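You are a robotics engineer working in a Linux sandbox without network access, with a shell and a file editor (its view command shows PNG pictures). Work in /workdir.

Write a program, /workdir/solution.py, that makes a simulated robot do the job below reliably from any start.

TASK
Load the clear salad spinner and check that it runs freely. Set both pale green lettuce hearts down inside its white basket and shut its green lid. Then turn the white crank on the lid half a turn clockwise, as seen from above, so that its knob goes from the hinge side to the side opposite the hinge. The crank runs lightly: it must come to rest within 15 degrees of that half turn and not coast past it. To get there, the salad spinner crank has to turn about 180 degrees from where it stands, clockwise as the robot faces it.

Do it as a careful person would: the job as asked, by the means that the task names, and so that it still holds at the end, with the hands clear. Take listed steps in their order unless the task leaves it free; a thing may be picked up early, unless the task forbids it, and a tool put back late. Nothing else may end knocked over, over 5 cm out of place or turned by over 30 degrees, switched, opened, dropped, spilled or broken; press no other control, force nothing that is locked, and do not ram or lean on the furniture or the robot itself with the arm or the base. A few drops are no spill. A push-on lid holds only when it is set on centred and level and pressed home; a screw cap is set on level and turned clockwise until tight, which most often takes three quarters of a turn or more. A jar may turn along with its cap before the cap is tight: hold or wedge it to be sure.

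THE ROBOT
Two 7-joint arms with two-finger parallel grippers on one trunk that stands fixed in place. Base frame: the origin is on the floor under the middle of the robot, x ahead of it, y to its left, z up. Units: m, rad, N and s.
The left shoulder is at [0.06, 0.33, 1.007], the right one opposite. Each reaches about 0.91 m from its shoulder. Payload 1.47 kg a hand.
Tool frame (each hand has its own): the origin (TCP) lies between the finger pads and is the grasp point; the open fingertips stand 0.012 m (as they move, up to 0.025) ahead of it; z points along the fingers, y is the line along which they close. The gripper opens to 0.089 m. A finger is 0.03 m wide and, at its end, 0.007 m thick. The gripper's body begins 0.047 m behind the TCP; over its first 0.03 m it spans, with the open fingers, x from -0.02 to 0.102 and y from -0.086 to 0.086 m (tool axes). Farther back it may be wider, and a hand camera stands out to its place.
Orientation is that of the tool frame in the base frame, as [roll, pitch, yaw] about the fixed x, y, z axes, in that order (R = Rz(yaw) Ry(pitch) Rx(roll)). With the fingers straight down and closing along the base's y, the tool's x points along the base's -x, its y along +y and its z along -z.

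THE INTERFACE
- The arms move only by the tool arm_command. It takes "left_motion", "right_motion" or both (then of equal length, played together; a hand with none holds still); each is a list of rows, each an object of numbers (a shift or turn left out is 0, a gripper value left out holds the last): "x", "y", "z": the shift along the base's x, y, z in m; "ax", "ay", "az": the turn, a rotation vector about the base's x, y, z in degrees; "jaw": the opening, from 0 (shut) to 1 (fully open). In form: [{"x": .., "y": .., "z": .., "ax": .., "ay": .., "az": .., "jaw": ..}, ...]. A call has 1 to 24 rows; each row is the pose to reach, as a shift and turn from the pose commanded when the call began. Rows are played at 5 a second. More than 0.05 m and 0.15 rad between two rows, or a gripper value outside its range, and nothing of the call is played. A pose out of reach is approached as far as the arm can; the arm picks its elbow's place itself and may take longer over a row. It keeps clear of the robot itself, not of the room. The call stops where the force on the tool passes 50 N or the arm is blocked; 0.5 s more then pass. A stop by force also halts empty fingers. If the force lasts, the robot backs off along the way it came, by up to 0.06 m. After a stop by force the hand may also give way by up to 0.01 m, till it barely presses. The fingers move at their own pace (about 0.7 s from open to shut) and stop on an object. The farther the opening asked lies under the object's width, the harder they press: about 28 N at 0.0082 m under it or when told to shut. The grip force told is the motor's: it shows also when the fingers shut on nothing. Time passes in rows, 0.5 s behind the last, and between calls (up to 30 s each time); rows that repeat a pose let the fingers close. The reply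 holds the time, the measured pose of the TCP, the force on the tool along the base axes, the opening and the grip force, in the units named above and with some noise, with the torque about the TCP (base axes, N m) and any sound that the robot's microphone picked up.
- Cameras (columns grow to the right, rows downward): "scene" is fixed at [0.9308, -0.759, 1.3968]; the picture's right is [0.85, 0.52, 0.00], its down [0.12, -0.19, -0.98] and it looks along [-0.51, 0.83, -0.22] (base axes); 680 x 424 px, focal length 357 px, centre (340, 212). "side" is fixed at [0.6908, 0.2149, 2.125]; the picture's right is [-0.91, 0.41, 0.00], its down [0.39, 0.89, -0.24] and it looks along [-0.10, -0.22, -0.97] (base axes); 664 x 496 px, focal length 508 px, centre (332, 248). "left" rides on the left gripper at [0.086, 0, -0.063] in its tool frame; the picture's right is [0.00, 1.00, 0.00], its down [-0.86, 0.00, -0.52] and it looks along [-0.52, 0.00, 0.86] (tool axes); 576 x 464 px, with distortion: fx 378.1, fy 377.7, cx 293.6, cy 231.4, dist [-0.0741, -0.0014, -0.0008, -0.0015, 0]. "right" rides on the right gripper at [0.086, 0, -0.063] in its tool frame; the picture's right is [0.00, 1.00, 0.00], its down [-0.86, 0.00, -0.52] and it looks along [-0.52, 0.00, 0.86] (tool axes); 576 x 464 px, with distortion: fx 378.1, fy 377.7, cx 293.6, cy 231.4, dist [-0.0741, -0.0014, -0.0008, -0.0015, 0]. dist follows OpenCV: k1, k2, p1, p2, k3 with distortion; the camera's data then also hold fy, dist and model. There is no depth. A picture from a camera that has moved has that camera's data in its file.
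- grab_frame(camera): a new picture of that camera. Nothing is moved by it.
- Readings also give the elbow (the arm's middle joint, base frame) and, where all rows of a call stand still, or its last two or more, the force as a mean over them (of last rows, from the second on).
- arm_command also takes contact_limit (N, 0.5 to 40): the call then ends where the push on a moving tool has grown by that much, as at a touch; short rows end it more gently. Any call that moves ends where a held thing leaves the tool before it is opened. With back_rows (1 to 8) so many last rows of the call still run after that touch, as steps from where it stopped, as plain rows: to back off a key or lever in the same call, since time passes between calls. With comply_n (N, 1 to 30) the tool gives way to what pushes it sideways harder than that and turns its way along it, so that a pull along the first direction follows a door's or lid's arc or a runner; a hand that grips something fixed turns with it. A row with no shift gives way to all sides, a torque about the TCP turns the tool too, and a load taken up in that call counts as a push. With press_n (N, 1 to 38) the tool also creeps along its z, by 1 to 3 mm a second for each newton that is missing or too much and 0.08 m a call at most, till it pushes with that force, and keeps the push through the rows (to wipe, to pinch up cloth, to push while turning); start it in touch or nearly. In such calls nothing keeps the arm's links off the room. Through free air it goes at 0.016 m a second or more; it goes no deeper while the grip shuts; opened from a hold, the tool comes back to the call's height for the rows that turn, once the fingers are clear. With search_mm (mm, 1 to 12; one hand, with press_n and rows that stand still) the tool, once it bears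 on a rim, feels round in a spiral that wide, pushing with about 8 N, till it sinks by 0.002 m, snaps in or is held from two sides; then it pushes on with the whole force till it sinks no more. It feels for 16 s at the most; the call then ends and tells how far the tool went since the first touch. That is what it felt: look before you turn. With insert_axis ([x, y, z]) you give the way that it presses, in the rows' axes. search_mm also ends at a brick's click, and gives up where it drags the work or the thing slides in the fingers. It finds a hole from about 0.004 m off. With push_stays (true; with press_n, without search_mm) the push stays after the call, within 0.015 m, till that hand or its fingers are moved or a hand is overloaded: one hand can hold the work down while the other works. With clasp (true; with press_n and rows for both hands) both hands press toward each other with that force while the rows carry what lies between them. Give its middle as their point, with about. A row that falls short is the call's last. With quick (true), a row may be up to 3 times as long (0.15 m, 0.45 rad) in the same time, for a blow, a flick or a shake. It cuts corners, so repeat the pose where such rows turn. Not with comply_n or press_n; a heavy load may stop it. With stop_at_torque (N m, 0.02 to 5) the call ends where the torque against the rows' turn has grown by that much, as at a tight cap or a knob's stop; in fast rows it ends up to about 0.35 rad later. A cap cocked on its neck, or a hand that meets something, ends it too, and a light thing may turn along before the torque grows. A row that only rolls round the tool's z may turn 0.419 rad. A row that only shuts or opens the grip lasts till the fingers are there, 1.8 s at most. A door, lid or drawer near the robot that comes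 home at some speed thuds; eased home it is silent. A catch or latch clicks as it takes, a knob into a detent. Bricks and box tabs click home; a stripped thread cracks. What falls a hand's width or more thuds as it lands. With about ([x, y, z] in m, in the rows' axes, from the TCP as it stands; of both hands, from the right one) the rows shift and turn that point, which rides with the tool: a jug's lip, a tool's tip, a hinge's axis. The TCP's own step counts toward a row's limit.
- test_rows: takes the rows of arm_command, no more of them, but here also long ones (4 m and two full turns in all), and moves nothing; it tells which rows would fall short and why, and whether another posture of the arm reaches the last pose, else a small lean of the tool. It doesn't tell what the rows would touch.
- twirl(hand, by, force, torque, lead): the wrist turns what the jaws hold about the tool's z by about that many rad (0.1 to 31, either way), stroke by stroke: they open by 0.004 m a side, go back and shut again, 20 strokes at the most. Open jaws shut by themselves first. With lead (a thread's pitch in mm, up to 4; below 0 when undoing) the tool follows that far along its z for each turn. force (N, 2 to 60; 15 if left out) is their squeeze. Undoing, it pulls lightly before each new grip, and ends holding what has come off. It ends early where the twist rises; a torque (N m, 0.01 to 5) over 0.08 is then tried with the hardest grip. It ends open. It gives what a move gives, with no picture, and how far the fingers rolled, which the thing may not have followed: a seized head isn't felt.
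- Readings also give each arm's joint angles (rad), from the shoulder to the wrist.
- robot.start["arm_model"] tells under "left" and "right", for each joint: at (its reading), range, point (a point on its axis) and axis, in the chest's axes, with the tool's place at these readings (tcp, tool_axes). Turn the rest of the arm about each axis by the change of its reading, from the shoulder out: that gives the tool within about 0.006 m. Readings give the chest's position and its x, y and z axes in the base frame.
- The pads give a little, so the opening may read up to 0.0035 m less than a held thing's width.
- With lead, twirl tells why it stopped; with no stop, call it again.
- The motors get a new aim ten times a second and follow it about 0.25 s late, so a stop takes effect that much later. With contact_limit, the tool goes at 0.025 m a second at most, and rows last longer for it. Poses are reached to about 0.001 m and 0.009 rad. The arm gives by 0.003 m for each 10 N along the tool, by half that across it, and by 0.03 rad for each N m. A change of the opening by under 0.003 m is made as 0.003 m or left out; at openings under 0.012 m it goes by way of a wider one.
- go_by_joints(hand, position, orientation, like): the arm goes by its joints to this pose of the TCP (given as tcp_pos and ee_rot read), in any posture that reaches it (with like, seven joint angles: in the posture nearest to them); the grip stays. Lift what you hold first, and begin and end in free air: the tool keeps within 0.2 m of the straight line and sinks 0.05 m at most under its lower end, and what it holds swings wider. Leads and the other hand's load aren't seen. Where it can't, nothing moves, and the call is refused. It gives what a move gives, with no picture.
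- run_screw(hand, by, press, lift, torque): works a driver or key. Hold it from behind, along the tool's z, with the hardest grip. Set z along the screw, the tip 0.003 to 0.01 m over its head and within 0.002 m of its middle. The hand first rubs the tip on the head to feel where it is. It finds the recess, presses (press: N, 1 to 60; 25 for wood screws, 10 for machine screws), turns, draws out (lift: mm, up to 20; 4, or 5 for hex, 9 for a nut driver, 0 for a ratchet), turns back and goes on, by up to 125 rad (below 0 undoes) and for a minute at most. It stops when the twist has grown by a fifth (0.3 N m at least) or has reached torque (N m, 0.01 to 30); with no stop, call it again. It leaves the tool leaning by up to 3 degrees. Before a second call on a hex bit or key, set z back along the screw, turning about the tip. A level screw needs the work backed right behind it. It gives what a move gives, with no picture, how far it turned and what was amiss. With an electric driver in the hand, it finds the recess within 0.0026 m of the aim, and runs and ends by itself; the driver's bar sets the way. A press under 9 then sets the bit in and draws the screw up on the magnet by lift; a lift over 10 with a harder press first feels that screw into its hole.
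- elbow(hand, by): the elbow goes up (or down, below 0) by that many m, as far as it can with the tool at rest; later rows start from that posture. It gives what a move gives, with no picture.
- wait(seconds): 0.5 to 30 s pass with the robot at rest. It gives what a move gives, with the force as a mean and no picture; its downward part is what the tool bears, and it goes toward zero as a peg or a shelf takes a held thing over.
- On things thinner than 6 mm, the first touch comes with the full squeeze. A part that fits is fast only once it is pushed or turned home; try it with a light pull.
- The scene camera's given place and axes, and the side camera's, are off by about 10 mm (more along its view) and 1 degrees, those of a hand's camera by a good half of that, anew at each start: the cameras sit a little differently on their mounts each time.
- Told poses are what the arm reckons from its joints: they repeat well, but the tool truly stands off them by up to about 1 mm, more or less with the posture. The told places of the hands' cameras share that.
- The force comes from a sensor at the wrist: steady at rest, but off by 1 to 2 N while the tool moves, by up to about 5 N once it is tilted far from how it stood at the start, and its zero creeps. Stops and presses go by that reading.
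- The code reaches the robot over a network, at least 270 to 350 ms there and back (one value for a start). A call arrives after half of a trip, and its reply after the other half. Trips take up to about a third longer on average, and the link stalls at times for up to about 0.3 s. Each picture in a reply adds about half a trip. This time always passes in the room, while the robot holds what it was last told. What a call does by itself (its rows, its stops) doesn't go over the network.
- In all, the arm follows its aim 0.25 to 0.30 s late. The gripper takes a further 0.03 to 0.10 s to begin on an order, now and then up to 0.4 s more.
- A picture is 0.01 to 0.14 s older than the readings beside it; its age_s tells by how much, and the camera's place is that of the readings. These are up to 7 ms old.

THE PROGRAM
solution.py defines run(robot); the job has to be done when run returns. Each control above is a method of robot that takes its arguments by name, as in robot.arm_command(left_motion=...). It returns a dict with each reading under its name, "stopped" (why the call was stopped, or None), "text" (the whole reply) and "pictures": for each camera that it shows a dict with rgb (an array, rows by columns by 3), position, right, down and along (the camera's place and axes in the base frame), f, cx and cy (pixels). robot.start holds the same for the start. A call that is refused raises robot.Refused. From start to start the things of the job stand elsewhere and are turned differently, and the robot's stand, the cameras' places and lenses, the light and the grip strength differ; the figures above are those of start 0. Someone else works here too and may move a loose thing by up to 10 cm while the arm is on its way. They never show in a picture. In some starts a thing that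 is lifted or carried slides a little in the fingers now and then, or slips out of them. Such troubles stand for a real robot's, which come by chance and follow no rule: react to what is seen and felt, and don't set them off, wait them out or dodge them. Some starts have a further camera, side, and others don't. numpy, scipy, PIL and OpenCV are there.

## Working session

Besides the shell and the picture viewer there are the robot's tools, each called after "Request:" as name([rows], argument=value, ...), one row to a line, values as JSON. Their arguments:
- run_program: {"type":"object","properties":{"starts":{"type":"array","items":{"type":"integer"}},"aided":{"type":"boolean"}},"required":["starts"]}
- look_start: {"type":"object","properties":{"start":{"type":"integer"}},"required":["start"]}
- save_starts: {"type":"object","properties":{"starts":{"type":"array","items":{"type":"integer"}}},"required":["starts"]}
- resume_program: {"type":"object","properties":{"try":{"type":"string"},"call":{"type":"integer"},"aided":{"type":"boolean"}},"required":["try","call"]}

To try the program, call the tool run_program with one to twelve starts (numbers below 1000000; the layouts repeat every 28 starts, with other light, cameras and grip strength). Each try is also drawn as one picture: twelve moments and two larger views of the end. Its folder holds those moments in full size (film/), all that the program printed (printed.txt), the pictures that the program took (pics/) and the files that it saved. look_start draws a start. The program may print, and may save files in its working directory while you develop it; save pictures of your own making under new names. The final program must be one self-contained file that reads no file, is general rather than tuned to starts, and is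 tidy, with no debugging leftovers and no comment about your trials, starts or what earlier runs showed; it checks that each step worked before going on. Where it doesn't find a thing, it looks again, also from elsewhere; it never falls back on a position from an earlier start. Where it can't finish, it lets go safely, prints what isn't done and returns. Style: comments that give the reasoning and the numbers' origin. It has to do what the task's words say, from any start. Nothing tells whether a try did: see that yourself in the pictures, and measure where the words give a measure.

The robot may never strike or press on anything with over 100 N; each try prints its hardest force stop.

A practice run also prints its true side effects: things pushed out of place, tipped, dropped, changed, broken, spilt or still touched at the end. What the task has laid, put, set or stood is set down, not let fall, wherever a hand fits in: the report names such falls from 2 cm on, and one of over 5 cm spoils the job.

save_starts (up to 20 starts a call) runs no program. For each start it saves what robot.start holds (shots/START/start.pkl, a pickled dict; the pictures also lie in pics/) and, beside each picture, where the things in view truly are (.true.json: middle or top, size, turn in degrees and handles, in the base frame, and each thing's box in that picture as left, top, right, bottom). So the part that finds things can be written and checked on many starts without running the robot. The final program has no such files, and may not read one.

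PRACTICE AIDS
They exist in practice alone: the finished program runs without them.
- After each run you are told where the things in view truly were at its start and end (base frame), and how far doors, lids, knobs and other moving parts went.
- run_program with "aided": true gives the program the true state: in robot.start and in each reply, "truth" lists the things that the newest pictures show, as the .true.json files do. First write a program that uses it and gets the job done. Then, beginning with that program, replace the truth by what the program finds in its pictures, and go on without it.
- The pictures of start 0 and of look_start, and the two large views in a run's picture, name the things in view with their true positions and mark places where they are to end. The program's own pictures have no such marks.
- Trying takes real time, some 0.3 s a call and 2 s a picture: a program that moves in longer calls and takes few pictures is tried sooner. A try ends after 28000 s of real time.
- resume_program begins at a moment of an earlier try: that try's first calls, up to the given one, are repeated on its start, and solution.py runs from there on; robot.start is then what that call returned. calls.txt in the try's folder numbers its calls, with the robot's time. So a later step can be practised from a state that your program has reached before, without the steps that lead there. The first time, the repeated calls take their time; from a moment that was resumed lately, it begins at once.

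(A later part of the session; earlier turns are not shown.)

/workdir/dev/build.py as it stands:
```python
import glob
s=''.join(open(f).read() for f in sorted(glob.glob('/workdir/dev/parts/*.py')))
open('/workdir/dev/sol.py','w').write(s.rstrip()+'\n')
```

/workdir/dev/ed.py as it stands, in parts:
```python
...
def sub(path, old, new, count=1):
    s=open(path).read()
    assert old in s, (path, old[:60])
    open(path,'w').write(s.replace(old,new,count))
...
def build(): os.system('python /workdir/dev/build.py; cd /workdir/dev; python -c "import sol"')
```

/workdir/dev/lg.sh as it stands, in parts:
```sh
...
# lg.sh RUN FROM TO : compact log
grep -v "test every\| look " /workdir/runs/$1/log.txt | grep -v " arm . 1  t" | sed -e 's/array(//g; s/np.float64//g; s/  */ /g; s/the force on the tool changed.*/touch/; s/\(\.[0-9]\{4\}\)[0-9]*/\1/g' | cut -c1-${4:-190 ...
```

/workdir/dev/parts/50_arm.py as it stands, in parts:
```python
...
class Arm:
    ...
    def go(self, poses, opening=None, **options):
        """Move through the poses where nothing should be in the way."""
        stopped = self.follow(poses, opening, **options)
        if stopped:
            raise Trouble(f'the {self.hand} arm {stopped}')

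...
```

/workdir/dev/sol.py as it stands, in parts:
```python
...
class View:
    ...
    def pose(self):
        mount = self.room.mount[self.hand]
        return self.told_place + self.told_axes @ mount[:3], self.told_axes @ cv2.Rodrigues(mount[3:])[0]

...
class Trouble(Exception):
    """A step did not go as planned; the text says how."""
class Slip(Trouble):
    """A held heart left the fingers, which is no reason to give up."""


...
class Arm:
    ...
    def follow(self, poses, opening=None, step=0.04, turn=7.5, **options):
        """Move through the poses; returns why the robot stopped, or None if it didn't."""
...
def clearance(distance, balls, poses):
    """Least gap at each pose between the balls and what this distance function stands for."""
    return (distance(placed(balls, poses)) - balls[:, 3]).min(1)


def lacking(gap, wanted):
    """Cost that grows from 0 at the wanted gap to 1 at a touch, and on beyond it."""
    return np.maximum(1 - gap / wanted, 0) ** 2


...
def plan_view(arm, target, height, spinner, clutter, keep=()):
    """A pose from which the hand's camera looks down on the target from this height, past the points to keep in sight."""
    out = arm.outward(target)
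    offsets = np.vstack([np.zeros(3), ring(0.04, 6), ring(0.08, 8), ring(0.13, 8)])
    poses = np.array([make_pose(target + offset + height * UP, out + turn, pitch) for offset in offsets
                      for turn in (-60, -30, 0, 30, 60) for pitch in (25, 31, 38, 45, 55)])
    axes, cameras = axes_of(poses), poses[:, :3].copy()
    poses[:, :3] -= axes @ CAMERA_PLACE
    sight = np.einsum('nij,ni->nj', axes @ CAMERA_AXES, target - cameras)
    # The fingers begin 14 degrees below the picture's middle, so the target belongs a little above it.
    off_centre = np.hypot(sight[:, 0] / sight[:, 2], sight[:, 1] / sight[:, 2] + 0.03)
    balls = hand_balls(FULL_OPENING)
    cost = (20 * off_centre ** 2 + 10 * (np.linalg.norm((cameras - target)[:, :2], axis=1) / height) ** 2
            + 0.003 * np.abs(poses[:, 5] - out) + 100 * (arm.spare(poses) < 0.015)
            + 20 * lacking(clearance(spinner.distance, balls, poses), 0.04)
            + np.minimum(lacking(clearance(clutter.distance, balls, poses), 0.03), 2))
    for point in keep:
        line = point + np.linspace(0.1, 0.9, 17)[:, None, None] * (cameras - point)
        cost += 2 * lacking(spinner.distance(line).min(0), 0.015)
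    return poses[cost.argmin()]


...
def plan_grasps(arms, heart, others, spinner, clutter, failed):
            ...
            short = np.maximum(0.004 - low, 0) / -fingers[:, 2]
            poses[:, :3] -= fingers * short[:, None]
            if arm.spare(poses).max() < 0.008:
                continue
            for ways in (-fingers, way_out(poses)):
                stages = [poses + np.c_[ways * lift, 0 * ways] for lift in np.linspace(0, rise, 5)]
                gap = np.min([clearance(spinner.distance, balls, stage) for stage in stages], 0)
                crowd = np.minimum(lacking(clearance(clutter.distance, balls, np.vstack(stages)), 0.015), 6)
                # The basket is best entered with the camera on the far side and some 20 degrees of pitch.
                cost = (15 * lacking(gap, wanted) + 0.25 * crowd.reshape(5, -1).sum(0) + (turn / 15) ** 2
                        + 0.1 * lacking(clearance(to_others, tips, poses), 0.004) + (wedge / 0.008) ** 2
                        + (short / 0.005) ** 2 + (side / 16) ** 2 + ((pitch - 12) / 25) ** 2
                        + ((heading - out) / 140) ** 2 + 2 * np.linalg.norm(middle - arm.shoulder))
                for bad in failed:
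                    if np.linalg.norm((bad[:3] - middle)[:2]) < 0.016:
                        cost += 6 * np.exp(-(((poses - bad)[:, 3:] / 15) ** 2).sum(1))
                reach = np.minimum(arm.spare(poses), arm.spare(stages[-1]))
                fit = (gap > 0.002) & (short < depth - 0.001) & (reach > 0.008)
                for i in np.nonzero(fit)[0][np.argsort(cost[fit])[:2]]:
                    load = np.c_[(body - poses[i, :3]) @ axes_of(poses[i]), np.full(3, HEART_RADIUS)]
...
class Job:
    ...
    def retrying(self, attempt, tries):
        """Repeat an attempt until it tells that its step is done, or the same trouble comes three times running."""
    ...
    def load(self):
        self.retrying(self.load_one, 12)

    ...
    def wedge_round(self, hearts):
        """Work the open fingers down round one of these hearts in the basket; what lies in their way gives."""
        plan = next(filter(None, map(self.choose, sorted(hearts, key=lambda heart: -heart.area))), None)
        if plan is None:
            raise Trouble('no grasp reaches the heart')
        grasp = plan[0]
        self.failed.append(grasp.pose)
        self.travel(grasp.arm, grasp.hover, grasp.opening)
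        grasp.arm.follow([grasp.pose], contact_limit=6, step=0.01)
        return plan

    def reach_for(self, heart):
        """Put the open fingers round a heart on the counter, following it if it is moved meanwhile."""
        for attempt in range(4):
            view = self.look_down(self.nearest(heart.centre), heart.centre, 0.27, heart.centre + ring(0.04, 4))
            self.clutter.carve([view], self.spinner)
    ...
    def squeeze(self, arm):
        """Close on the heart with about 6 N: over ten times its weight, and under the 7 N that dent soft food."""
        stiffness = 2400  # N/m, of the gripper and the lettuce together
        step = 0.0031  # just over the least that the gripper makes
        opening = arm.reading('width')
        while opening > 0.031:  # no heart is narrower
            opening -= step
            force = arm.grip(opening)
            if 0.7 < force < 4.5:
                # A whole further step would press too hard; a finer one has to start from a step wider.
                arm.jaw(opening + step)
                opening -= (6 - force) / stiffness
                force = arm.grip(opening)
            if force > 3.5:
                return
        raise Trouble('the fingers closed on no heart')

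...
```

View /workdir/view/d3.png

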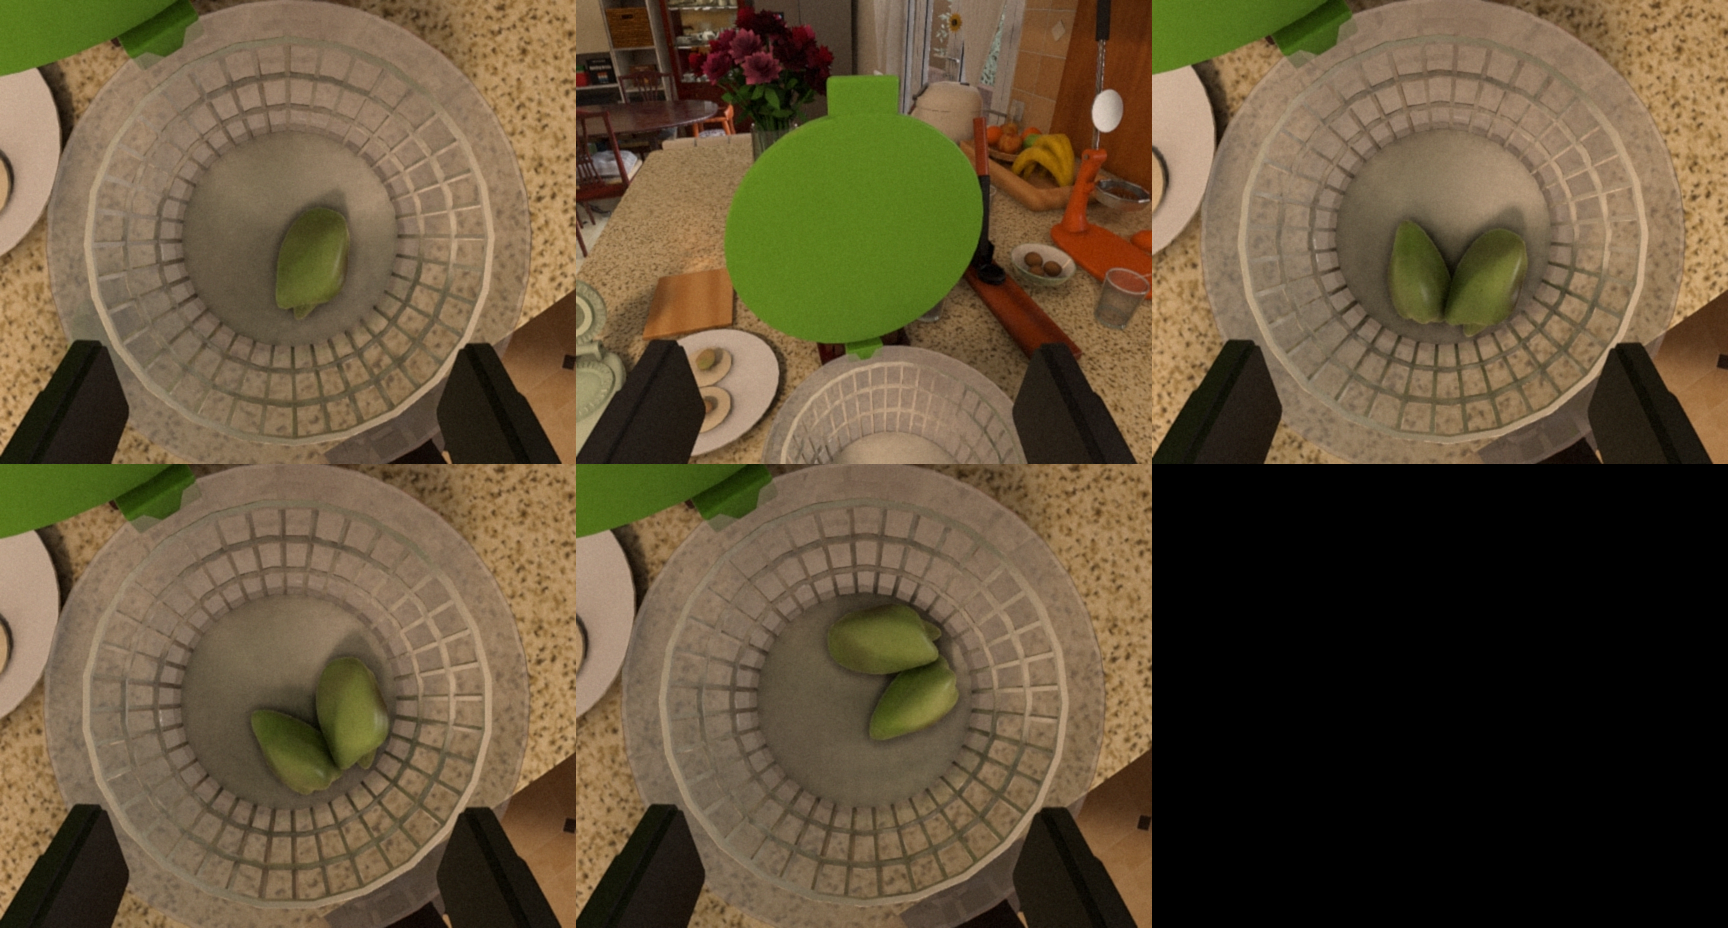

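```bash
cd /workdir/dev; cat ed.py; python - <<'E'
from ed import *
sub(P,'''    """A pose from which the hand's camera looks down on the target from this height, past the points to keep in sight."""''',
'''    """A pose from which the hand's camera looks down on the target from this height, with the kept points in sight."""''')
sub(P,'''                # The basket is best entered with the camera on the far side and some 20 degrees of pitch.
''','''                # A finger that grazes the other heart moves it aside; one that lands on its back is stopped.
                graze = np.min([clearance(to_others, tips, poses + np.c_[ways * lift, 0 * ways])
                                for lift in (0, 0.012, 0.024)], 0)
                # The basket is best entered with the camera on the far side and some 20 degrees of pitch.
''')
sub(P,'''                        + 0.1 * lacking(clearance(to_others, tips, poses), 0.004) + (wedge / 0.008) ** 2
''','''                        + 0.2 * lacking(graze, 0.004) + (wedge / 0.008) ** 2
''')
sub(A,'''    """A held heart left the fingers, which is no reason to give up."""''',
'''    """A heart left the fingers or got away from them; it lies differently now, so that another try may do."""''')
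sub(J,'''        grasp.arm.follow([grasp.pose], contact_limit=6, step=0.01)
        return plan
''','''        grasp.arm.follow([grasp.pose], contact_limit=6, step=0.01)
        # Any higher, and the fingertips would only pinch the heart's back.
        if grasp.arm.pose[2] - grasp.pose[2] > 0.012:
            grasp.arm.go([grasp.hover], step=0.015)
            raise Slip('the fingers did not get down beside the heart')
        return plan
''')
sub(J,"raise Trouble('the fingers closed on no heart')","raise Slip('the fingers closed on no heart')")
sub(J,"self.retrying(self.load_one, 12)","self.retrying(self.load_one, 14)")
build()
E
awk 'length>120{print FILENAME": "FNR": "length}' parts/*.py; cat t_plan.py | head -40
```

```text
import os
H='/workdir/dev/parts/30_hearts.py'; S='/workdir/dev/parts/20_spinner.py'; A='/workdir/dev/parts/50_arm.py'; P='/workdir/dev/parts/60_plan.py'; J='/workdir/dev/parts/70_job.py'; C='/workdir/dev/parts/10_camera.py'; D='/workdir/dev/parts/00_head.py'
def sub(path, old, new, count=1):
    s=open(path).read()
    assert old in s, (path, old[:60])
    open(path,'w').write(s.replace(old,new,count))
def between(path, a, b, new):
    s=open(path).read()
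    i=s.index(a); j=s.index(b,i) if b else len(s)
    open(path,'w').write(s[:i]+new+s[j:])
def build(): os.system('python /workdir/dev/build.py; cd /workdir/dev; python -c "import sol"')
from data import *
import time,itertools
class R:
    def __init__(s,v): s.start=dict(v.last); s.start.setdefault('chest position',[0,0,1.007])
for run in sys.argv[1:]:
    room,vs=load(f'/workdir/runs/{run}/log.pkl',limit=12)
    sp=sol.search_spinner(room,vs[:8]); c=sol.Clutter(room); c.carve(vs[:8],sp)
    arms=[sol.Arm(R(vs[0]),room,h) for h in sol.HANDS]
    hs=sol.gather_hearts(vs[:8],sp)
    def show(h,others):
        t=time.time(); gs=sol.plan_grasps(arms,h,others,sp,c,[]); t1=time.time()-t
        if not gs: print('  none'); return
        g=gs[0]; t=time.time(); sh=next(sol.plan_setting_down(g,others,sp,[]),None)
        print('  ',len(gs),'%.1f %.1f'%(t1,time.time()-t),g.arm.hand,g.pose,round(g.opening,3),g.pitch,g.side,'->',sh is not None and sh[-1])
    for h in hs: print(run,h.centre); show(h,[])
    for i,v in enumerate(vs[:30]):
        p,a=v.pose()
        if np.linalg.norm((p-sp.centre)[:2])<0.05 and a[2,2]<-0.9 and T(v,'salad spinner lid')[0]['now']>80:
            ins=sol.hearts_in_basket(v,sp); print(i,[(h.centre,round(h.area,4)) for h in ins],[t['centre'] for t in T(v,'lettuce heart')])
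            for h in ins: show(h,[o for o in ins if o is not h])
```

```bash
cd /workdir; python - <<'E'
import glob,re
for f in sorted(glob.glob('runs/*/log.txt')):
    L=open(f).read().splitlines(); g=None
    for i,l in enumerate(L):
        m=re.search(r'# grasp \w+ \[([^\]]*)\]',l)
        if m: g=[float(x) for x in m.group(1).split()]
        if "'contact_limit': 6}" in l and g:
            p=[float(x) for x in re.search(r'p \[([^\]]*)\]',l).group(1).split(',')]
            # find the next multi-row move and its grip
            nxt=next((x for x in L[i+1:] if re.search(r' arm . +\d+ ',x) and not re.search(r' arm . +1 ',x)),'')
            w=re.search(r' w ([\d.]+) +([\d.]+)',nxt)
            print(f[5:-8],'short %.4f'%(p[2]-g[2]),'touch' if 'stopped' in l else '     ',w and w.groups())
E
```

```text
024_start5 short 0.0000       ('0.0445', '6.3')
024_start5 short 0.0009       ('0.0432', '6.1')
024_start5 short 0.0030       ('0.0496', '7.8')
024_start5 short 0.0002       ('0.0467', '4.9')
034_start12 short -0.0011       ('0.0504', '6.1')
034_start17 short 0.0015       ('0.0432', '6.1')
034_start17 short -0.0009       ('0.0477', '6.1')
034_start3 short -0.0004       ('0.0526', '5.0')
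034_start3 short 0.0411 touch ('0.0382', '0.0')
034_start3 short 0.0296 touch ('0.0386', '0.1')
034_start3 short -0.0006       ('0.041', '0.0')
034_start8 short 0.0022       ('0.0532', '3.9')
```

```bash
cd /workdir/dev; python - <<'E'
from ed import *
sub(P,"# The basket is best entered with the camera on the far side and some 20 degrees of pitch.","# The basket is best entered with the camera on the far side and a little pitch.")
build()
E
cd ..; sed -i 's/^DIST=.*/DIST=(0.03,0.09)/' dev/dropsolution.py; cp dev/dropsolution.py solution.py
```

```text
(no output)
```

Request:
run_program(starts=[3,1,6,10,14,19])

```text
start 3: the program ran to its end; ended at 332 s after 183 calls; force stops 0; side effects: none; picture: runs/035_start3/film.png
truly, at the start (base frame, m): lettuce heart middle [0.376, 0.557, 0.932], turned 26.0 degrees; salad spinner basket inside top [0.495, 0.424, 0.926], turned -45.0 degrees; lettuce heart middle [0.684, 0.123, 0.93], turned 27.0 degrees; salad spinner lid middle [0.589, 0.518, 1.172], turned to 90.0 degrees (shut 0.0, open 100.0); salad spinner crank middle [0.607, 0.536, 1.137], turned to -90.0 degrees (shut 0.0, open 360.0); salad spinner basket middle [0.495, 0.424, 0.958], turned to -0.0 degrees (shut 0.0, open 360.0); salad spinner middle [0.499, 0.429, 0.975], turned -45.0 degrees
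truly, at the end (base frame, m): lettuce heart middle [0.51, 0.463, 0.946], turned 110.0 degrees; salad spinner basket inside top [0.495, 0.424, 0.926], turned -45.0 degrees; lettuce heart middle [0.467, 0.416, 0.945], turned -28.0 degrees; salad spinner lid middle [0.589, 0.518, 1.172], turned to 90.2 degrees (shut 0.0, open 100.0); salad spinner crank middle [0.607, 0.537, 1.136], turned to -90.0 degrees (shut 0.0, open 360.0); salad spinner basket middle [0.495, 0.424, 0.958], turned to -0.2 degrees (shut 0.0, open 360.0); salad spinner middle [0.499, 0.429, 0.975], turned -45.0 degrees
truly, parts that move: salad spinner lid turns from 0 (shut) to 100 (open) degrees: 90 at the start, 90 to 90.2 on the way, 90.2 at the end; salad spinner crank turns from 0 (shut) to 360 (open) degrees: -90 at the start, -90 to -90 on the way, -90 at the end; salad spinner basket turns from 0 (shut) to 360 (open) degrees: -0 at the start, -11 to 6.8 on the way, -0.2 at the end; coffee mill crank turns from 0 (shut) to 360 (open) degrees: 0 at the start, 0 to 0 on the way, 0 at the end; coffee mill drawer slides from 0 (shut) to 75 (open) mm: 0 at the start, 0 to 0 on the way, 0 at the end; peninsula top drawer slides from 0 (shut) to 408 (open) mm: 0 at the start, 0 to 0 on the way, 0 at the end; peninsula third drawer slides from 0 (shut) to 408 (open) mm: 0 at the start, 0 to 0 on the way, 0 at the end; dumpling press lever turns from 0 (shut) to 105 (open) degrees: 105 at the start, 105 to 105 on the way, 105 at the end
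Trying again: dev drop
Trying again: dev drop
Trying again: what the left hand held slipped out of its fingers
Done: both hearts are in the basket, the lid is shut and the crank has made half a turn.

start 1: the program ran to its end; ended at 229 s after 130 calls; force stops 0; side effects: none; picture: runs/035_start1/film.png
truly, at the start (base frame, m): lettuce heart middle [0.628, 0.28, 0.932], turned -138.0 degrees; salad spinner basket inside top [0.65, -0.05, 0.926], turned -90.0 degrees; lettuce heart middle [0.631, -0.443, 0.93], turned -150.0 degrees; salad spinner lid middle [0.782, -0.05, 1.172], turned to 90.0 degrees (shut 0.0, open 100.0); salad spinner crank middle [0.808, -0.05, 1.137], turned to -90.0 degrees (shut 0.0, open 360.0)
truly, at the end (base frame, m): lettuce heart middle [0.672, -0.081, 0.946], turned -108.0 degrees; salad spinner basket inside top [0.65, -0.05, 0.926], turned -92.0 degrees; lettuce heart middle [0.613, -0.052, 0.945], turned -155.0 degrees; salad spinner lid middle [0.783, -0.05, 1.172], turned to 90.2 degrees (shut 0.0, open 100.0); salad spinner crank middle [0.809, -0.05, 1.136], turned to -90.0 degrees (shut 0.0, open 360.0)
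truly, parts that move: salad spinner lid turns from 0 (shut) to 100 (open) degrees: 90 at the start, 90 to 90.2 on the way, 90.2 at the end; salad spinner crank turns from 0 (shut) to 360 (open) degrees: -90 at the start, -90 to -90 on the way, -90 at the end; salad spinner basket turns from 0 (shut) to 360 (open) degrees: -0 at the start, -0 to 2.9 on the way, 2.5 at the end; dumpling press lever turns from 0 (shut) to 105 (open) degrees: 105 at the start, 105 to 105 on the way, 105 at the end; peninsula top drawer slides from 0 (shut) to 408 (open) mm: 0 at the start, 0 to 0 on the way, 0 at the end; peninsula third drawer slides from 0 (shut) to 408 (open) mm: 0 at the start, 0 to 0 on the way, 0 at the end; coffee mill drawer slides from 0 (shut) to 75 (open) mm: 0 at the start, 0 to 0 on the way, 0 at the end; coffee mill crank turns from 0 (shut) to 360 (open) degrees: 0 at the start, 0 to 0 on the way, 0 at the end
Trying again: dev drop
Trying again: dev drop
Done: both hearts are in the basket, the lid is shut and the crank has made half a turn.

start 6: the program ran to its end; ended at 616 s after 340 calls; force stops 0; side effects: none; picture: runs/035_start6/film.png
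truly, at the start (base frame, m): lettuce heart middle [0.691, 0.28, 0.932], turned -46.0 degrees; salad spinner basket inside top [0.65, 0.0, 0.926], turned -90.0 degrees; lettuce heart middle [0.547, -0.395, 0.93], turned 172.0 degrees; salad spinner lid middle [0.782, 0.0, 1.172], turned to 90.0 degrees (shut 0.0, open 100.0); salad spinner crank middle [0.808, 0.0, 1.137], turned to -90.0 degrees (shut 0.0, open 360.0)
truly, at the end (base frame, m): lettuce heart middle [0.669, -0.021, 0.947], turned 107.0 degrees; salad spinner basket inside top [0.649, 0.001, 0.926], turned -9.0 degrees; lettuce heart middle [0.608, 0.014, 0.945], turned -167.0 degrees; salad spinner lid middle [0.784, 0.001, 1.172], turned to 90.9 degrees (shut 0.0, open 100.0); salad spinner crank middle [0.809, 0.0, 1.136], turned to -90.0 degrees (shut 0.0, open 360.0)
truly, parts that move: salad spinner lid turns from 0 (shut) to 100 (open) degrees: 90 at the start, 89.9 to 90.9 on the way, 90.9 at the end; salad spinner crank turns from 0 (shut) to 360 (open) degrees: -90 at the start, -90 to -90 on the way, -90 at the end; salad spinner basket turns from 0 (shut) to 360 (open) degrees: -0 at the start, -81.8 to -0 on the way, -81.7 at the end; dumpling press lever turns from 0 (shut) to 105 (open) degrees: 105 at the start, 105 to 105 on the way, 105 at the end; peninsula top drawer slides from 0 (shut) to 408 (open) mm: 0 at the start, 0 to 0 on the way, 0 at the end; coffee mill drawer slides from 0 (shut) to 75 (open) mm: 0 at the start, 0 to 0 on the way, 0 at the end; peninsula third drawer slides from 0 (shut) to 408 (open) mm: 0 at the start, 0 to 0 on the way, 0 at the end; coffee mill crank turns from 0 (shut) to 360 (open) degrees: 0 at the start, 0 to 0 on the way, 0 at the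 end
Trying again: dev drop
Trying again: dev drop
Trying again: what the right hand held slipped out of its fingers
Trying again: what the left hand held slipped out of its fingers
Trying again: the left arm fell short of a pose
Trying again: what the right hand held slipped out of its fingers
Done: both hearts are in the basket, the lid is shut and the crank has made half a turn.

start 10: the program ran to its end; ended at 405 s after 224 calls; force stops 0; side effects: none; picture: runs/035_start10/film.png
truly, at the start (base frame, m): lettuce heart middle [0.648, 0.375, 0.932], turned 153.0 degrees; salad spinner basket inside top [0.65, 0.05, 0.926], turned -90.0 degrees; lettuce heart middle [0.562, -0.215, 0.93], turned -25.0 degrees; salad spinner lid middle [0.782, 0.05, 1.172], turned to 90.0 degrees (shut 0.0, open 100.0); salad spinner crank middle [0.808, 0.05, 1.137], turned to -90.0 degrees (shut 0.0, open 360.0)
truly, at the end (base frame, m): lettuce heart middle [0.632, 0.071, 0.938], turned -70.0 degrees; salad spinner basket inside top [0.649, 0.05, 0.926], turned -52.0 degrees; lettuce heart middle [0.704, 0.063, 0.945], turned -93.0 degrees; salad spinner lid middle [0.783, 0.05, 1.172], turned to 90.4 degrees (shut 0.0, open 100.0); salad spinner crank middle [0.808, 0.05, 1.136], turned to -90.0 degrees (shut 0.0, open 360.0)
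truly, parts that move: salad spinner lid turns from 0 (shut) to 100 (open) degrees: 90 at the start, 90 to 90.4 on the way, 90.4 at the end; salad spinner crank turns from 0 (shut) to 360 (open) degrees: -90 at the start, -90 to -90 on the way, -90 at the end; salad spinner basket turns from 0 (shut) to 360 (open) degrees: -0 at the start, -39.1 to 3.6 on the way, -37.8 at the end; coffee mill crank turns from 0 (shut) to 360 (open) degrees: 0 at the start, 0 to 0 on the way, 0 at the end; coffee mill drawer slides from 0 (shut) to 75 (open) mm: 0 at the start, 0 to 0 on the way, 0 at the end; peninsula top drawer slides from 0 (shut) to 408 (open) mm: 0 at the start, 0 to 0 on the way, 0 at the end; dumpling press lever turns from 0 (shut) to 105 (open) degrees: 105 at the start, 105 to 105 on the way, 105 at the end
Trying again: dev drop
Trying again: dev drop
Trying again: the heart slipped out of the fingers
Trying again: what the left hand held slipped out of its fingers
Done: both hearts are in the basket, the lid is shut and the crank has made half a turn.

start 14: the program ran to its end; ended at 443 s after 230 calls; force stops 0; side effects: none; picture: runs/035_start14/film.png
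truly, at the start (base frame, m): lettuce heart middle [0.662, 0.244, 0.932], turned 105.0 degrees; salad spinner basket inside top [0.65, 0.0, 0.926], turned -90.0 degrees; lettuce heart middle [0.537, -0.448, 0.93], turned -83.0 degrees; salad spinner lid middle [0.782, 0.0, 1.172], turned to 90.0 degrees (shut 0.0, open 100.0); salad spinner crank middle [0.808, 0.0, 1.137], turned to -90.0 degrees (shut 0.0, open 360.0)
truly, at the end (base frame, m): lettuce heart middle [0.666, -0.034, 0.948], turned 88.0 degrees; salad spinner basket inside top [0.65, 0.0, 0.926], turned -127.0 degrees; lettuce heart middle [0.619, 0.012, 0.945], turned 9.0 degrees; salad spinner lid middle [0.783, 0.0, 1.172], turned to 90.3 degrees (shut 0.0, open 100.0); salad spinner crank middle [0.809, 0.0, 1.136], turned to -90.0 degrees (shut 0.0, open 360.0)
truly, parts that move: salad spinner lid turns from 0 (shut) to 100 (open) degrees: 90 at the start, 90 to 90.3 on the way, 90.3 at the end; salad spinner crank turns from 0 (shut) to 360 (open) degrees: -90 at the start, -90 to -90 on the way, -90 at the end; salad spinner basket turns from 0 (shut) to 360 (open) degrees: -0 at the start, -27.4 to 36.8 on the way, 36.8 at the end; peninsula top drawer slides from 0 (shut) to 408 (open) mm: 0 at the start, 0 to 0 on the way, 0 at the end; dumpling press lever turns from 0 (shut) to 105 (open) degrees: 105 at the start, 105 to 105 on the way, 105 at the end; coffee mill drawer slides from 0 (shut) to 75 (open) mm: 0 at the start, 0 to 0 on the way, 0 at the end; peninsula third drawer slides from 0 (shut) to 408 (open) mm: 0 at the start, 0 to 0 on the way, 0 at the end; coffee mill crank turns from 0 (shut) to 360 (open) degrees: 0 at the start, 0 to 0 on the way, 0 at the end
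Trying again: dev drop
Trying again: dev drop
Trying again: the fingers did not get down beside the heart
Trying again: the fingers did not get down beside the heart
Done: both hearts are in the basket, the lid is shut and the crank has made half a turn.

start 19: the program ran to its end; ended at 358 s after 197 calls; force stops 0; side effects: none; picture: runs/035_start19/film.png
truly, at the start (base frame, m): lettuce heart middle [0.614, 0.384, 0.932], turned 61.0 degrees; salad spinner basket inside top [0.65, 0.05, 0.926], turned -90.0 degrees; lettuce heart middle [0.628, -0.389, 0.93], turned 162.0 degrees; salad spinner lid middle [0.782, 0.05, 1.172], turned to 90.0 degrees (shut 0.0, open 100.0); salad spinner crank middle [0.808, 0.05, 1.137], turned to -90.0 degrees (shut 0.0, open 360.0)
truly, at the end (base frame, m): lettuce heart middle [0.681, 0.076, 0.938], turned -78.0 degrees; salad spinner basket inside top [0.65, 0.05, 0.926], turned -88.0 degrees; lettuce heart middle [0.623, 0.05, 0.946], turned -177.0 degrees; salad spinner lid middle [0.783, 0.05, 1.172], turned to 90.1 degrees (shut 0.0, open 100.0); salad spinner crank middle [0.809, 0.05, 1.137], turned to -90.0 degrees (shut 0.0, open 360.0)
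truly, parts that move: salad spinner lid turns from 0 (shut) to 100 (open) degrees: 90 at the start, 90 to 90.1 on the way, 90.1 at the end; salad spinner crank turns from 0 (shut) to 360 (open) degrees: -90 at the start, -90 to -90 on the way, -90 at the end; salad spinner basket turns from 0 (shut) to 360 (open) degrees: -0 at the start, -2.3 to -0 on the way, -2.3 at the end; peninsula top drawer slides from 0 (shut) to 408 (open) mm: 0 at the start, 0 to 0 on the way, 0 at the end; dumpling press lever turns from 0 (shut) to 105 (open) degrees: 105 at the start, 105 to 105 on the way, 105 at the end; peninsula third drawer slides from 0 (shut) to 408 (open) mm: 0 at the start, 0 to 0 on the way, 0 at the end; coffee mill crank turns from 0 (shut) to 360 (open) degrees: 0 at the start, 0 to 0 on the way, 0 at the end; coffee mill drawer slides from 0 (shut) to 75 (open) mm: 0 at the start, 0 to 0 on the way, 0 at the end
Trying again: dev drop
Trying again: what the left hand held slipped out of its fingers
Trying again: dev drop
Done: both hearts are in the basket, the lid is shut and the crank has made half a turn.
```

```bash
cd /workdir; for s in 3 6 10 19; do echo == $s; grep -n -B3 -A1 "left the tool" runs/035_start$s/log.txt | grep -v "test every" | sed -e 's/array(//g; s/np.float64//g; s/  */ /g; s/\(\.[0-9]\{4\}\)[0-9]*/\1/g; s/ e [0-9.]* q \[[^]]*\]//' | cut -c1-230; done
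```

```text
== 3
174-144 arm L 1 t 265.1 p [0.5275, 0.4448, 0.9602] F [-1.1, 0.1, -1.0] w 0.0526 0.0
175-145 arm L 1 t 266.4 p [0.5277, 0.4448, 0.9605] F [-0.9, 0.2, -0.8] w 0.0491 5.3
176-146 wai L 0 {'seconds': 0.5} t 267.7 p [0.5276, 0.4448, 0.9605] F [-0.9, 0.2, -0.7] w 0.0491 5.4
177:147 arm L 2 t 269.1 p [0.5216, 0.4459, 0.988] F [-0.9, 0.2, -1.8] w 0.0472 0.0 stopped in row 2 (left hand): the held thing left the tool; the commanded pose is now the measured one
178-148 arm L 1 t 270.4 p [0.5215, 0.446, 0.9883] F [-1.1, -0.1, -1.4] w 0.0573 0.0
== 6
189-159 arm R 1 t 294.8 p [0.6549, 0.0441, 0.9703] F [1.7, -2.1, 0.1] w 0.0472 8.6
190-160 wai R 0 {'seconds': 0.5} t 296.2 p [0.6549, 0.0441, 0.9703] F [1.6, -2.1, 0.2] w 0.0472 8.1
191-161 arm R 1 t 297.3 p [0.65, 0.0434, 0.9858] F [1.5, -2.0, -0.8] w 0.0454 3.2
192:162 arm R 9 t 298.9 p [0.6601, 0.0367, 0.989] F [0.6, 0.2, -0.1] w 0.0436 0.1 stopped in row 4 (right hand): the held thing left the tool; the commanded pose is now the measured one
193-163 arm R 1 t 300.2 p [0.66, 0.0367, 0.9889] F [-0.1, 0.3, 0.1] w 0.0536 0.1
--
221-187 wai L 0 {'seconds': 0.5} t 345.7 p [0.6408, 0.0454, 0.9627] F [1.2, -1.4, 2.2] w 0.0583 3.4
222-188 arm L 1 t 347.0 p [0.6409, 0.045, 0.9638] F [2.2, -2.2, 3.0] w 0.0569 8.5
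223-189 wai L 0 {'seconds': 0.5} t 348.4 p [0.6408, 0.045, 0.9638] F [2.2, -2.1, 3.1] w 0.0569 8.8
224:190 arm L 2 t 349.6 p [0.6358, 0.0437, 0.9827] F [-0.1, 0.4, -0.5] w 0.0533 0.0 stopped in row 2 (left hand): the held thing left the tool; the commanded pose is now the measured one
225-191 arm L 1 t 350.9 p [0.6357, 0.0433, 0.983] F [0.2, 0.2, -0.3] w 0.0634 0.0
--
315-273 wai R 0 {'seconds': 0.5} t 490.1 p [0.623, 0.0337, 0.9615] F [1.6, -0.5, 2.5] w 0.0551 1.9
316-274 arm R 1 t 491.4 p [0.6229, 0.0338, 0.9626] F [1.2, -0.6, 3.5] w 0.0533 7.6
317-275 wai R 0 {'seconds': 0.5} t 492.7 p [0.6228, 0.0338, 0.9626] F [1.2, -0.6, 3.7] w 0.0533 7.3
318:276 arm R 2 t 494.1 p [0.6219, 0.0278, 0.9841] F [0.0, 0.3, -0.1] w 0.05 0.0 stopped in row 2 (right hand): the held thing left the tool; the commanded pose is now the measured one
319-277 arm R 1 t 495.4 p [0.6219, 0.0279, 0.9838] F [0.0, 0.4, -0.2] w 0.0601 0.1
== 10
150-125 arm R 1 t 227.9 p [0.6144, 0.0443, 0.9558] F [2.4, 1.1, 3.6] w 0.054 0.9
151-126 wai R 0 {'seconds': 0.5} t 229.3 p [0.6143, 0.0444, 0.9558] F [2.4, 1.2, 3.6] w 0.054 1.4
152-127 arm R 1 t 230.7 p [0.6139, 0.0444, 0.9556] F [0.9, 0.2, 0.8] w 0.0569 0.1
153:128 arm R 1 t 232.6 p [0.6139, 0.0442, 0.9562] F [1.3, 0.3, 1.2] w 0.0526 2.8 stopped in row 1 (right hand): the held thing left the tool; the commanded pose is now the measured one
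154-129 wai R 0 {'seconds': 0.5} t 233.9 p [0.6137, 0.0442, 0.9561] F [1.1, 0.4, 0.7] w 0.0526 2.6
--
187-158 arm L 1 t 285.6 p [0.6784, 0.0266, 0.9599] F [-0.5, -1.0, 3.3] w 0.0576 0.6
188-159 arm L 1 t 286.7 p [0.6783, 0.0267, 0.9599] F [-1.0, -0.9, 3.4] w 0.0572 8.7
189-160 wai L 0 {'seconds': 0.5} t 288.1 p [0.6783, 0.0268, 0.9599] F [-0.9, -0.9, 3.7] w 0.0572 8.6
190:161 arm L 2 t 289.4 p [0.6762, 0.0347, 0.9861] F [-0.8, -0.7, 0.8] w 0.0536 0.1 stopped in row 2 (left hand): the held thing left the tool; the commanded pose is now the measured one
191-162 arm L 1 t 290.7 p [0.6763, 0.0347, 0.9861] F [-0.9, -0.5, 0.9] w 0.0637 0.0
== 19
78-66 arm L 1 t 129.3 p [0.6297, 0.0517, 0.9602] F [-0.2, -0.1, 0.3] w 0.048 4.1
79-67 wai L 0 {'seconds': 0.5} t 130.7 p [0.6297, 0.0517, 0.9602] F [-0.2, 0.0, 0.7] w 0.048 4.4
80-68 arm L 2 t 132.0 p [0.6304, 0.0545, 0.9897] F [-0.1, -0.1, -0.7] w 0.048 4.0
81:69 arm L 6 t 133.7 p [0.6577, 0.047, 0.9892] F [-0.2, -0.1, 0.6] w 0.0459 0.1 stopped in row 5 (left hand): the held thing left the tool; the commanded pose is now the measured one
82-70 arm L 1 t 134.9 p [0.6576, 0.0467, 0.9895] F [-0.2, -0.3, 0.4] w 0.0555 0.2
--
152-128 arm R 1 t 234.1 p [0.6247, -0.3849, 0.9399] F [-0.2, -0.5, 0.3] w 0.0443 4.7
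153-129 wai R 0 {'seconds': 0.5} t 235.4 p [0.6247, -0.3849, 0.9399] F [-0.2, -0.6, 0.4] w 0.0443 4.4
154-130 arm R 4 t 237.1 p [0.6117, -0.3808, 1.0134] F [0.0, -0.2, -0.8] w 0.0443 4.6
155:131 arm R 15 t 240.5 p [0.6155, -0.072, 1.0979] F [-0.1, 0.1, -0.5] w 0.0437 4.0 stopped in row 12 (right hand): the held thing left the tool; the commanded pose is now the measured one
156- # DEV DROP at 0.0404
```

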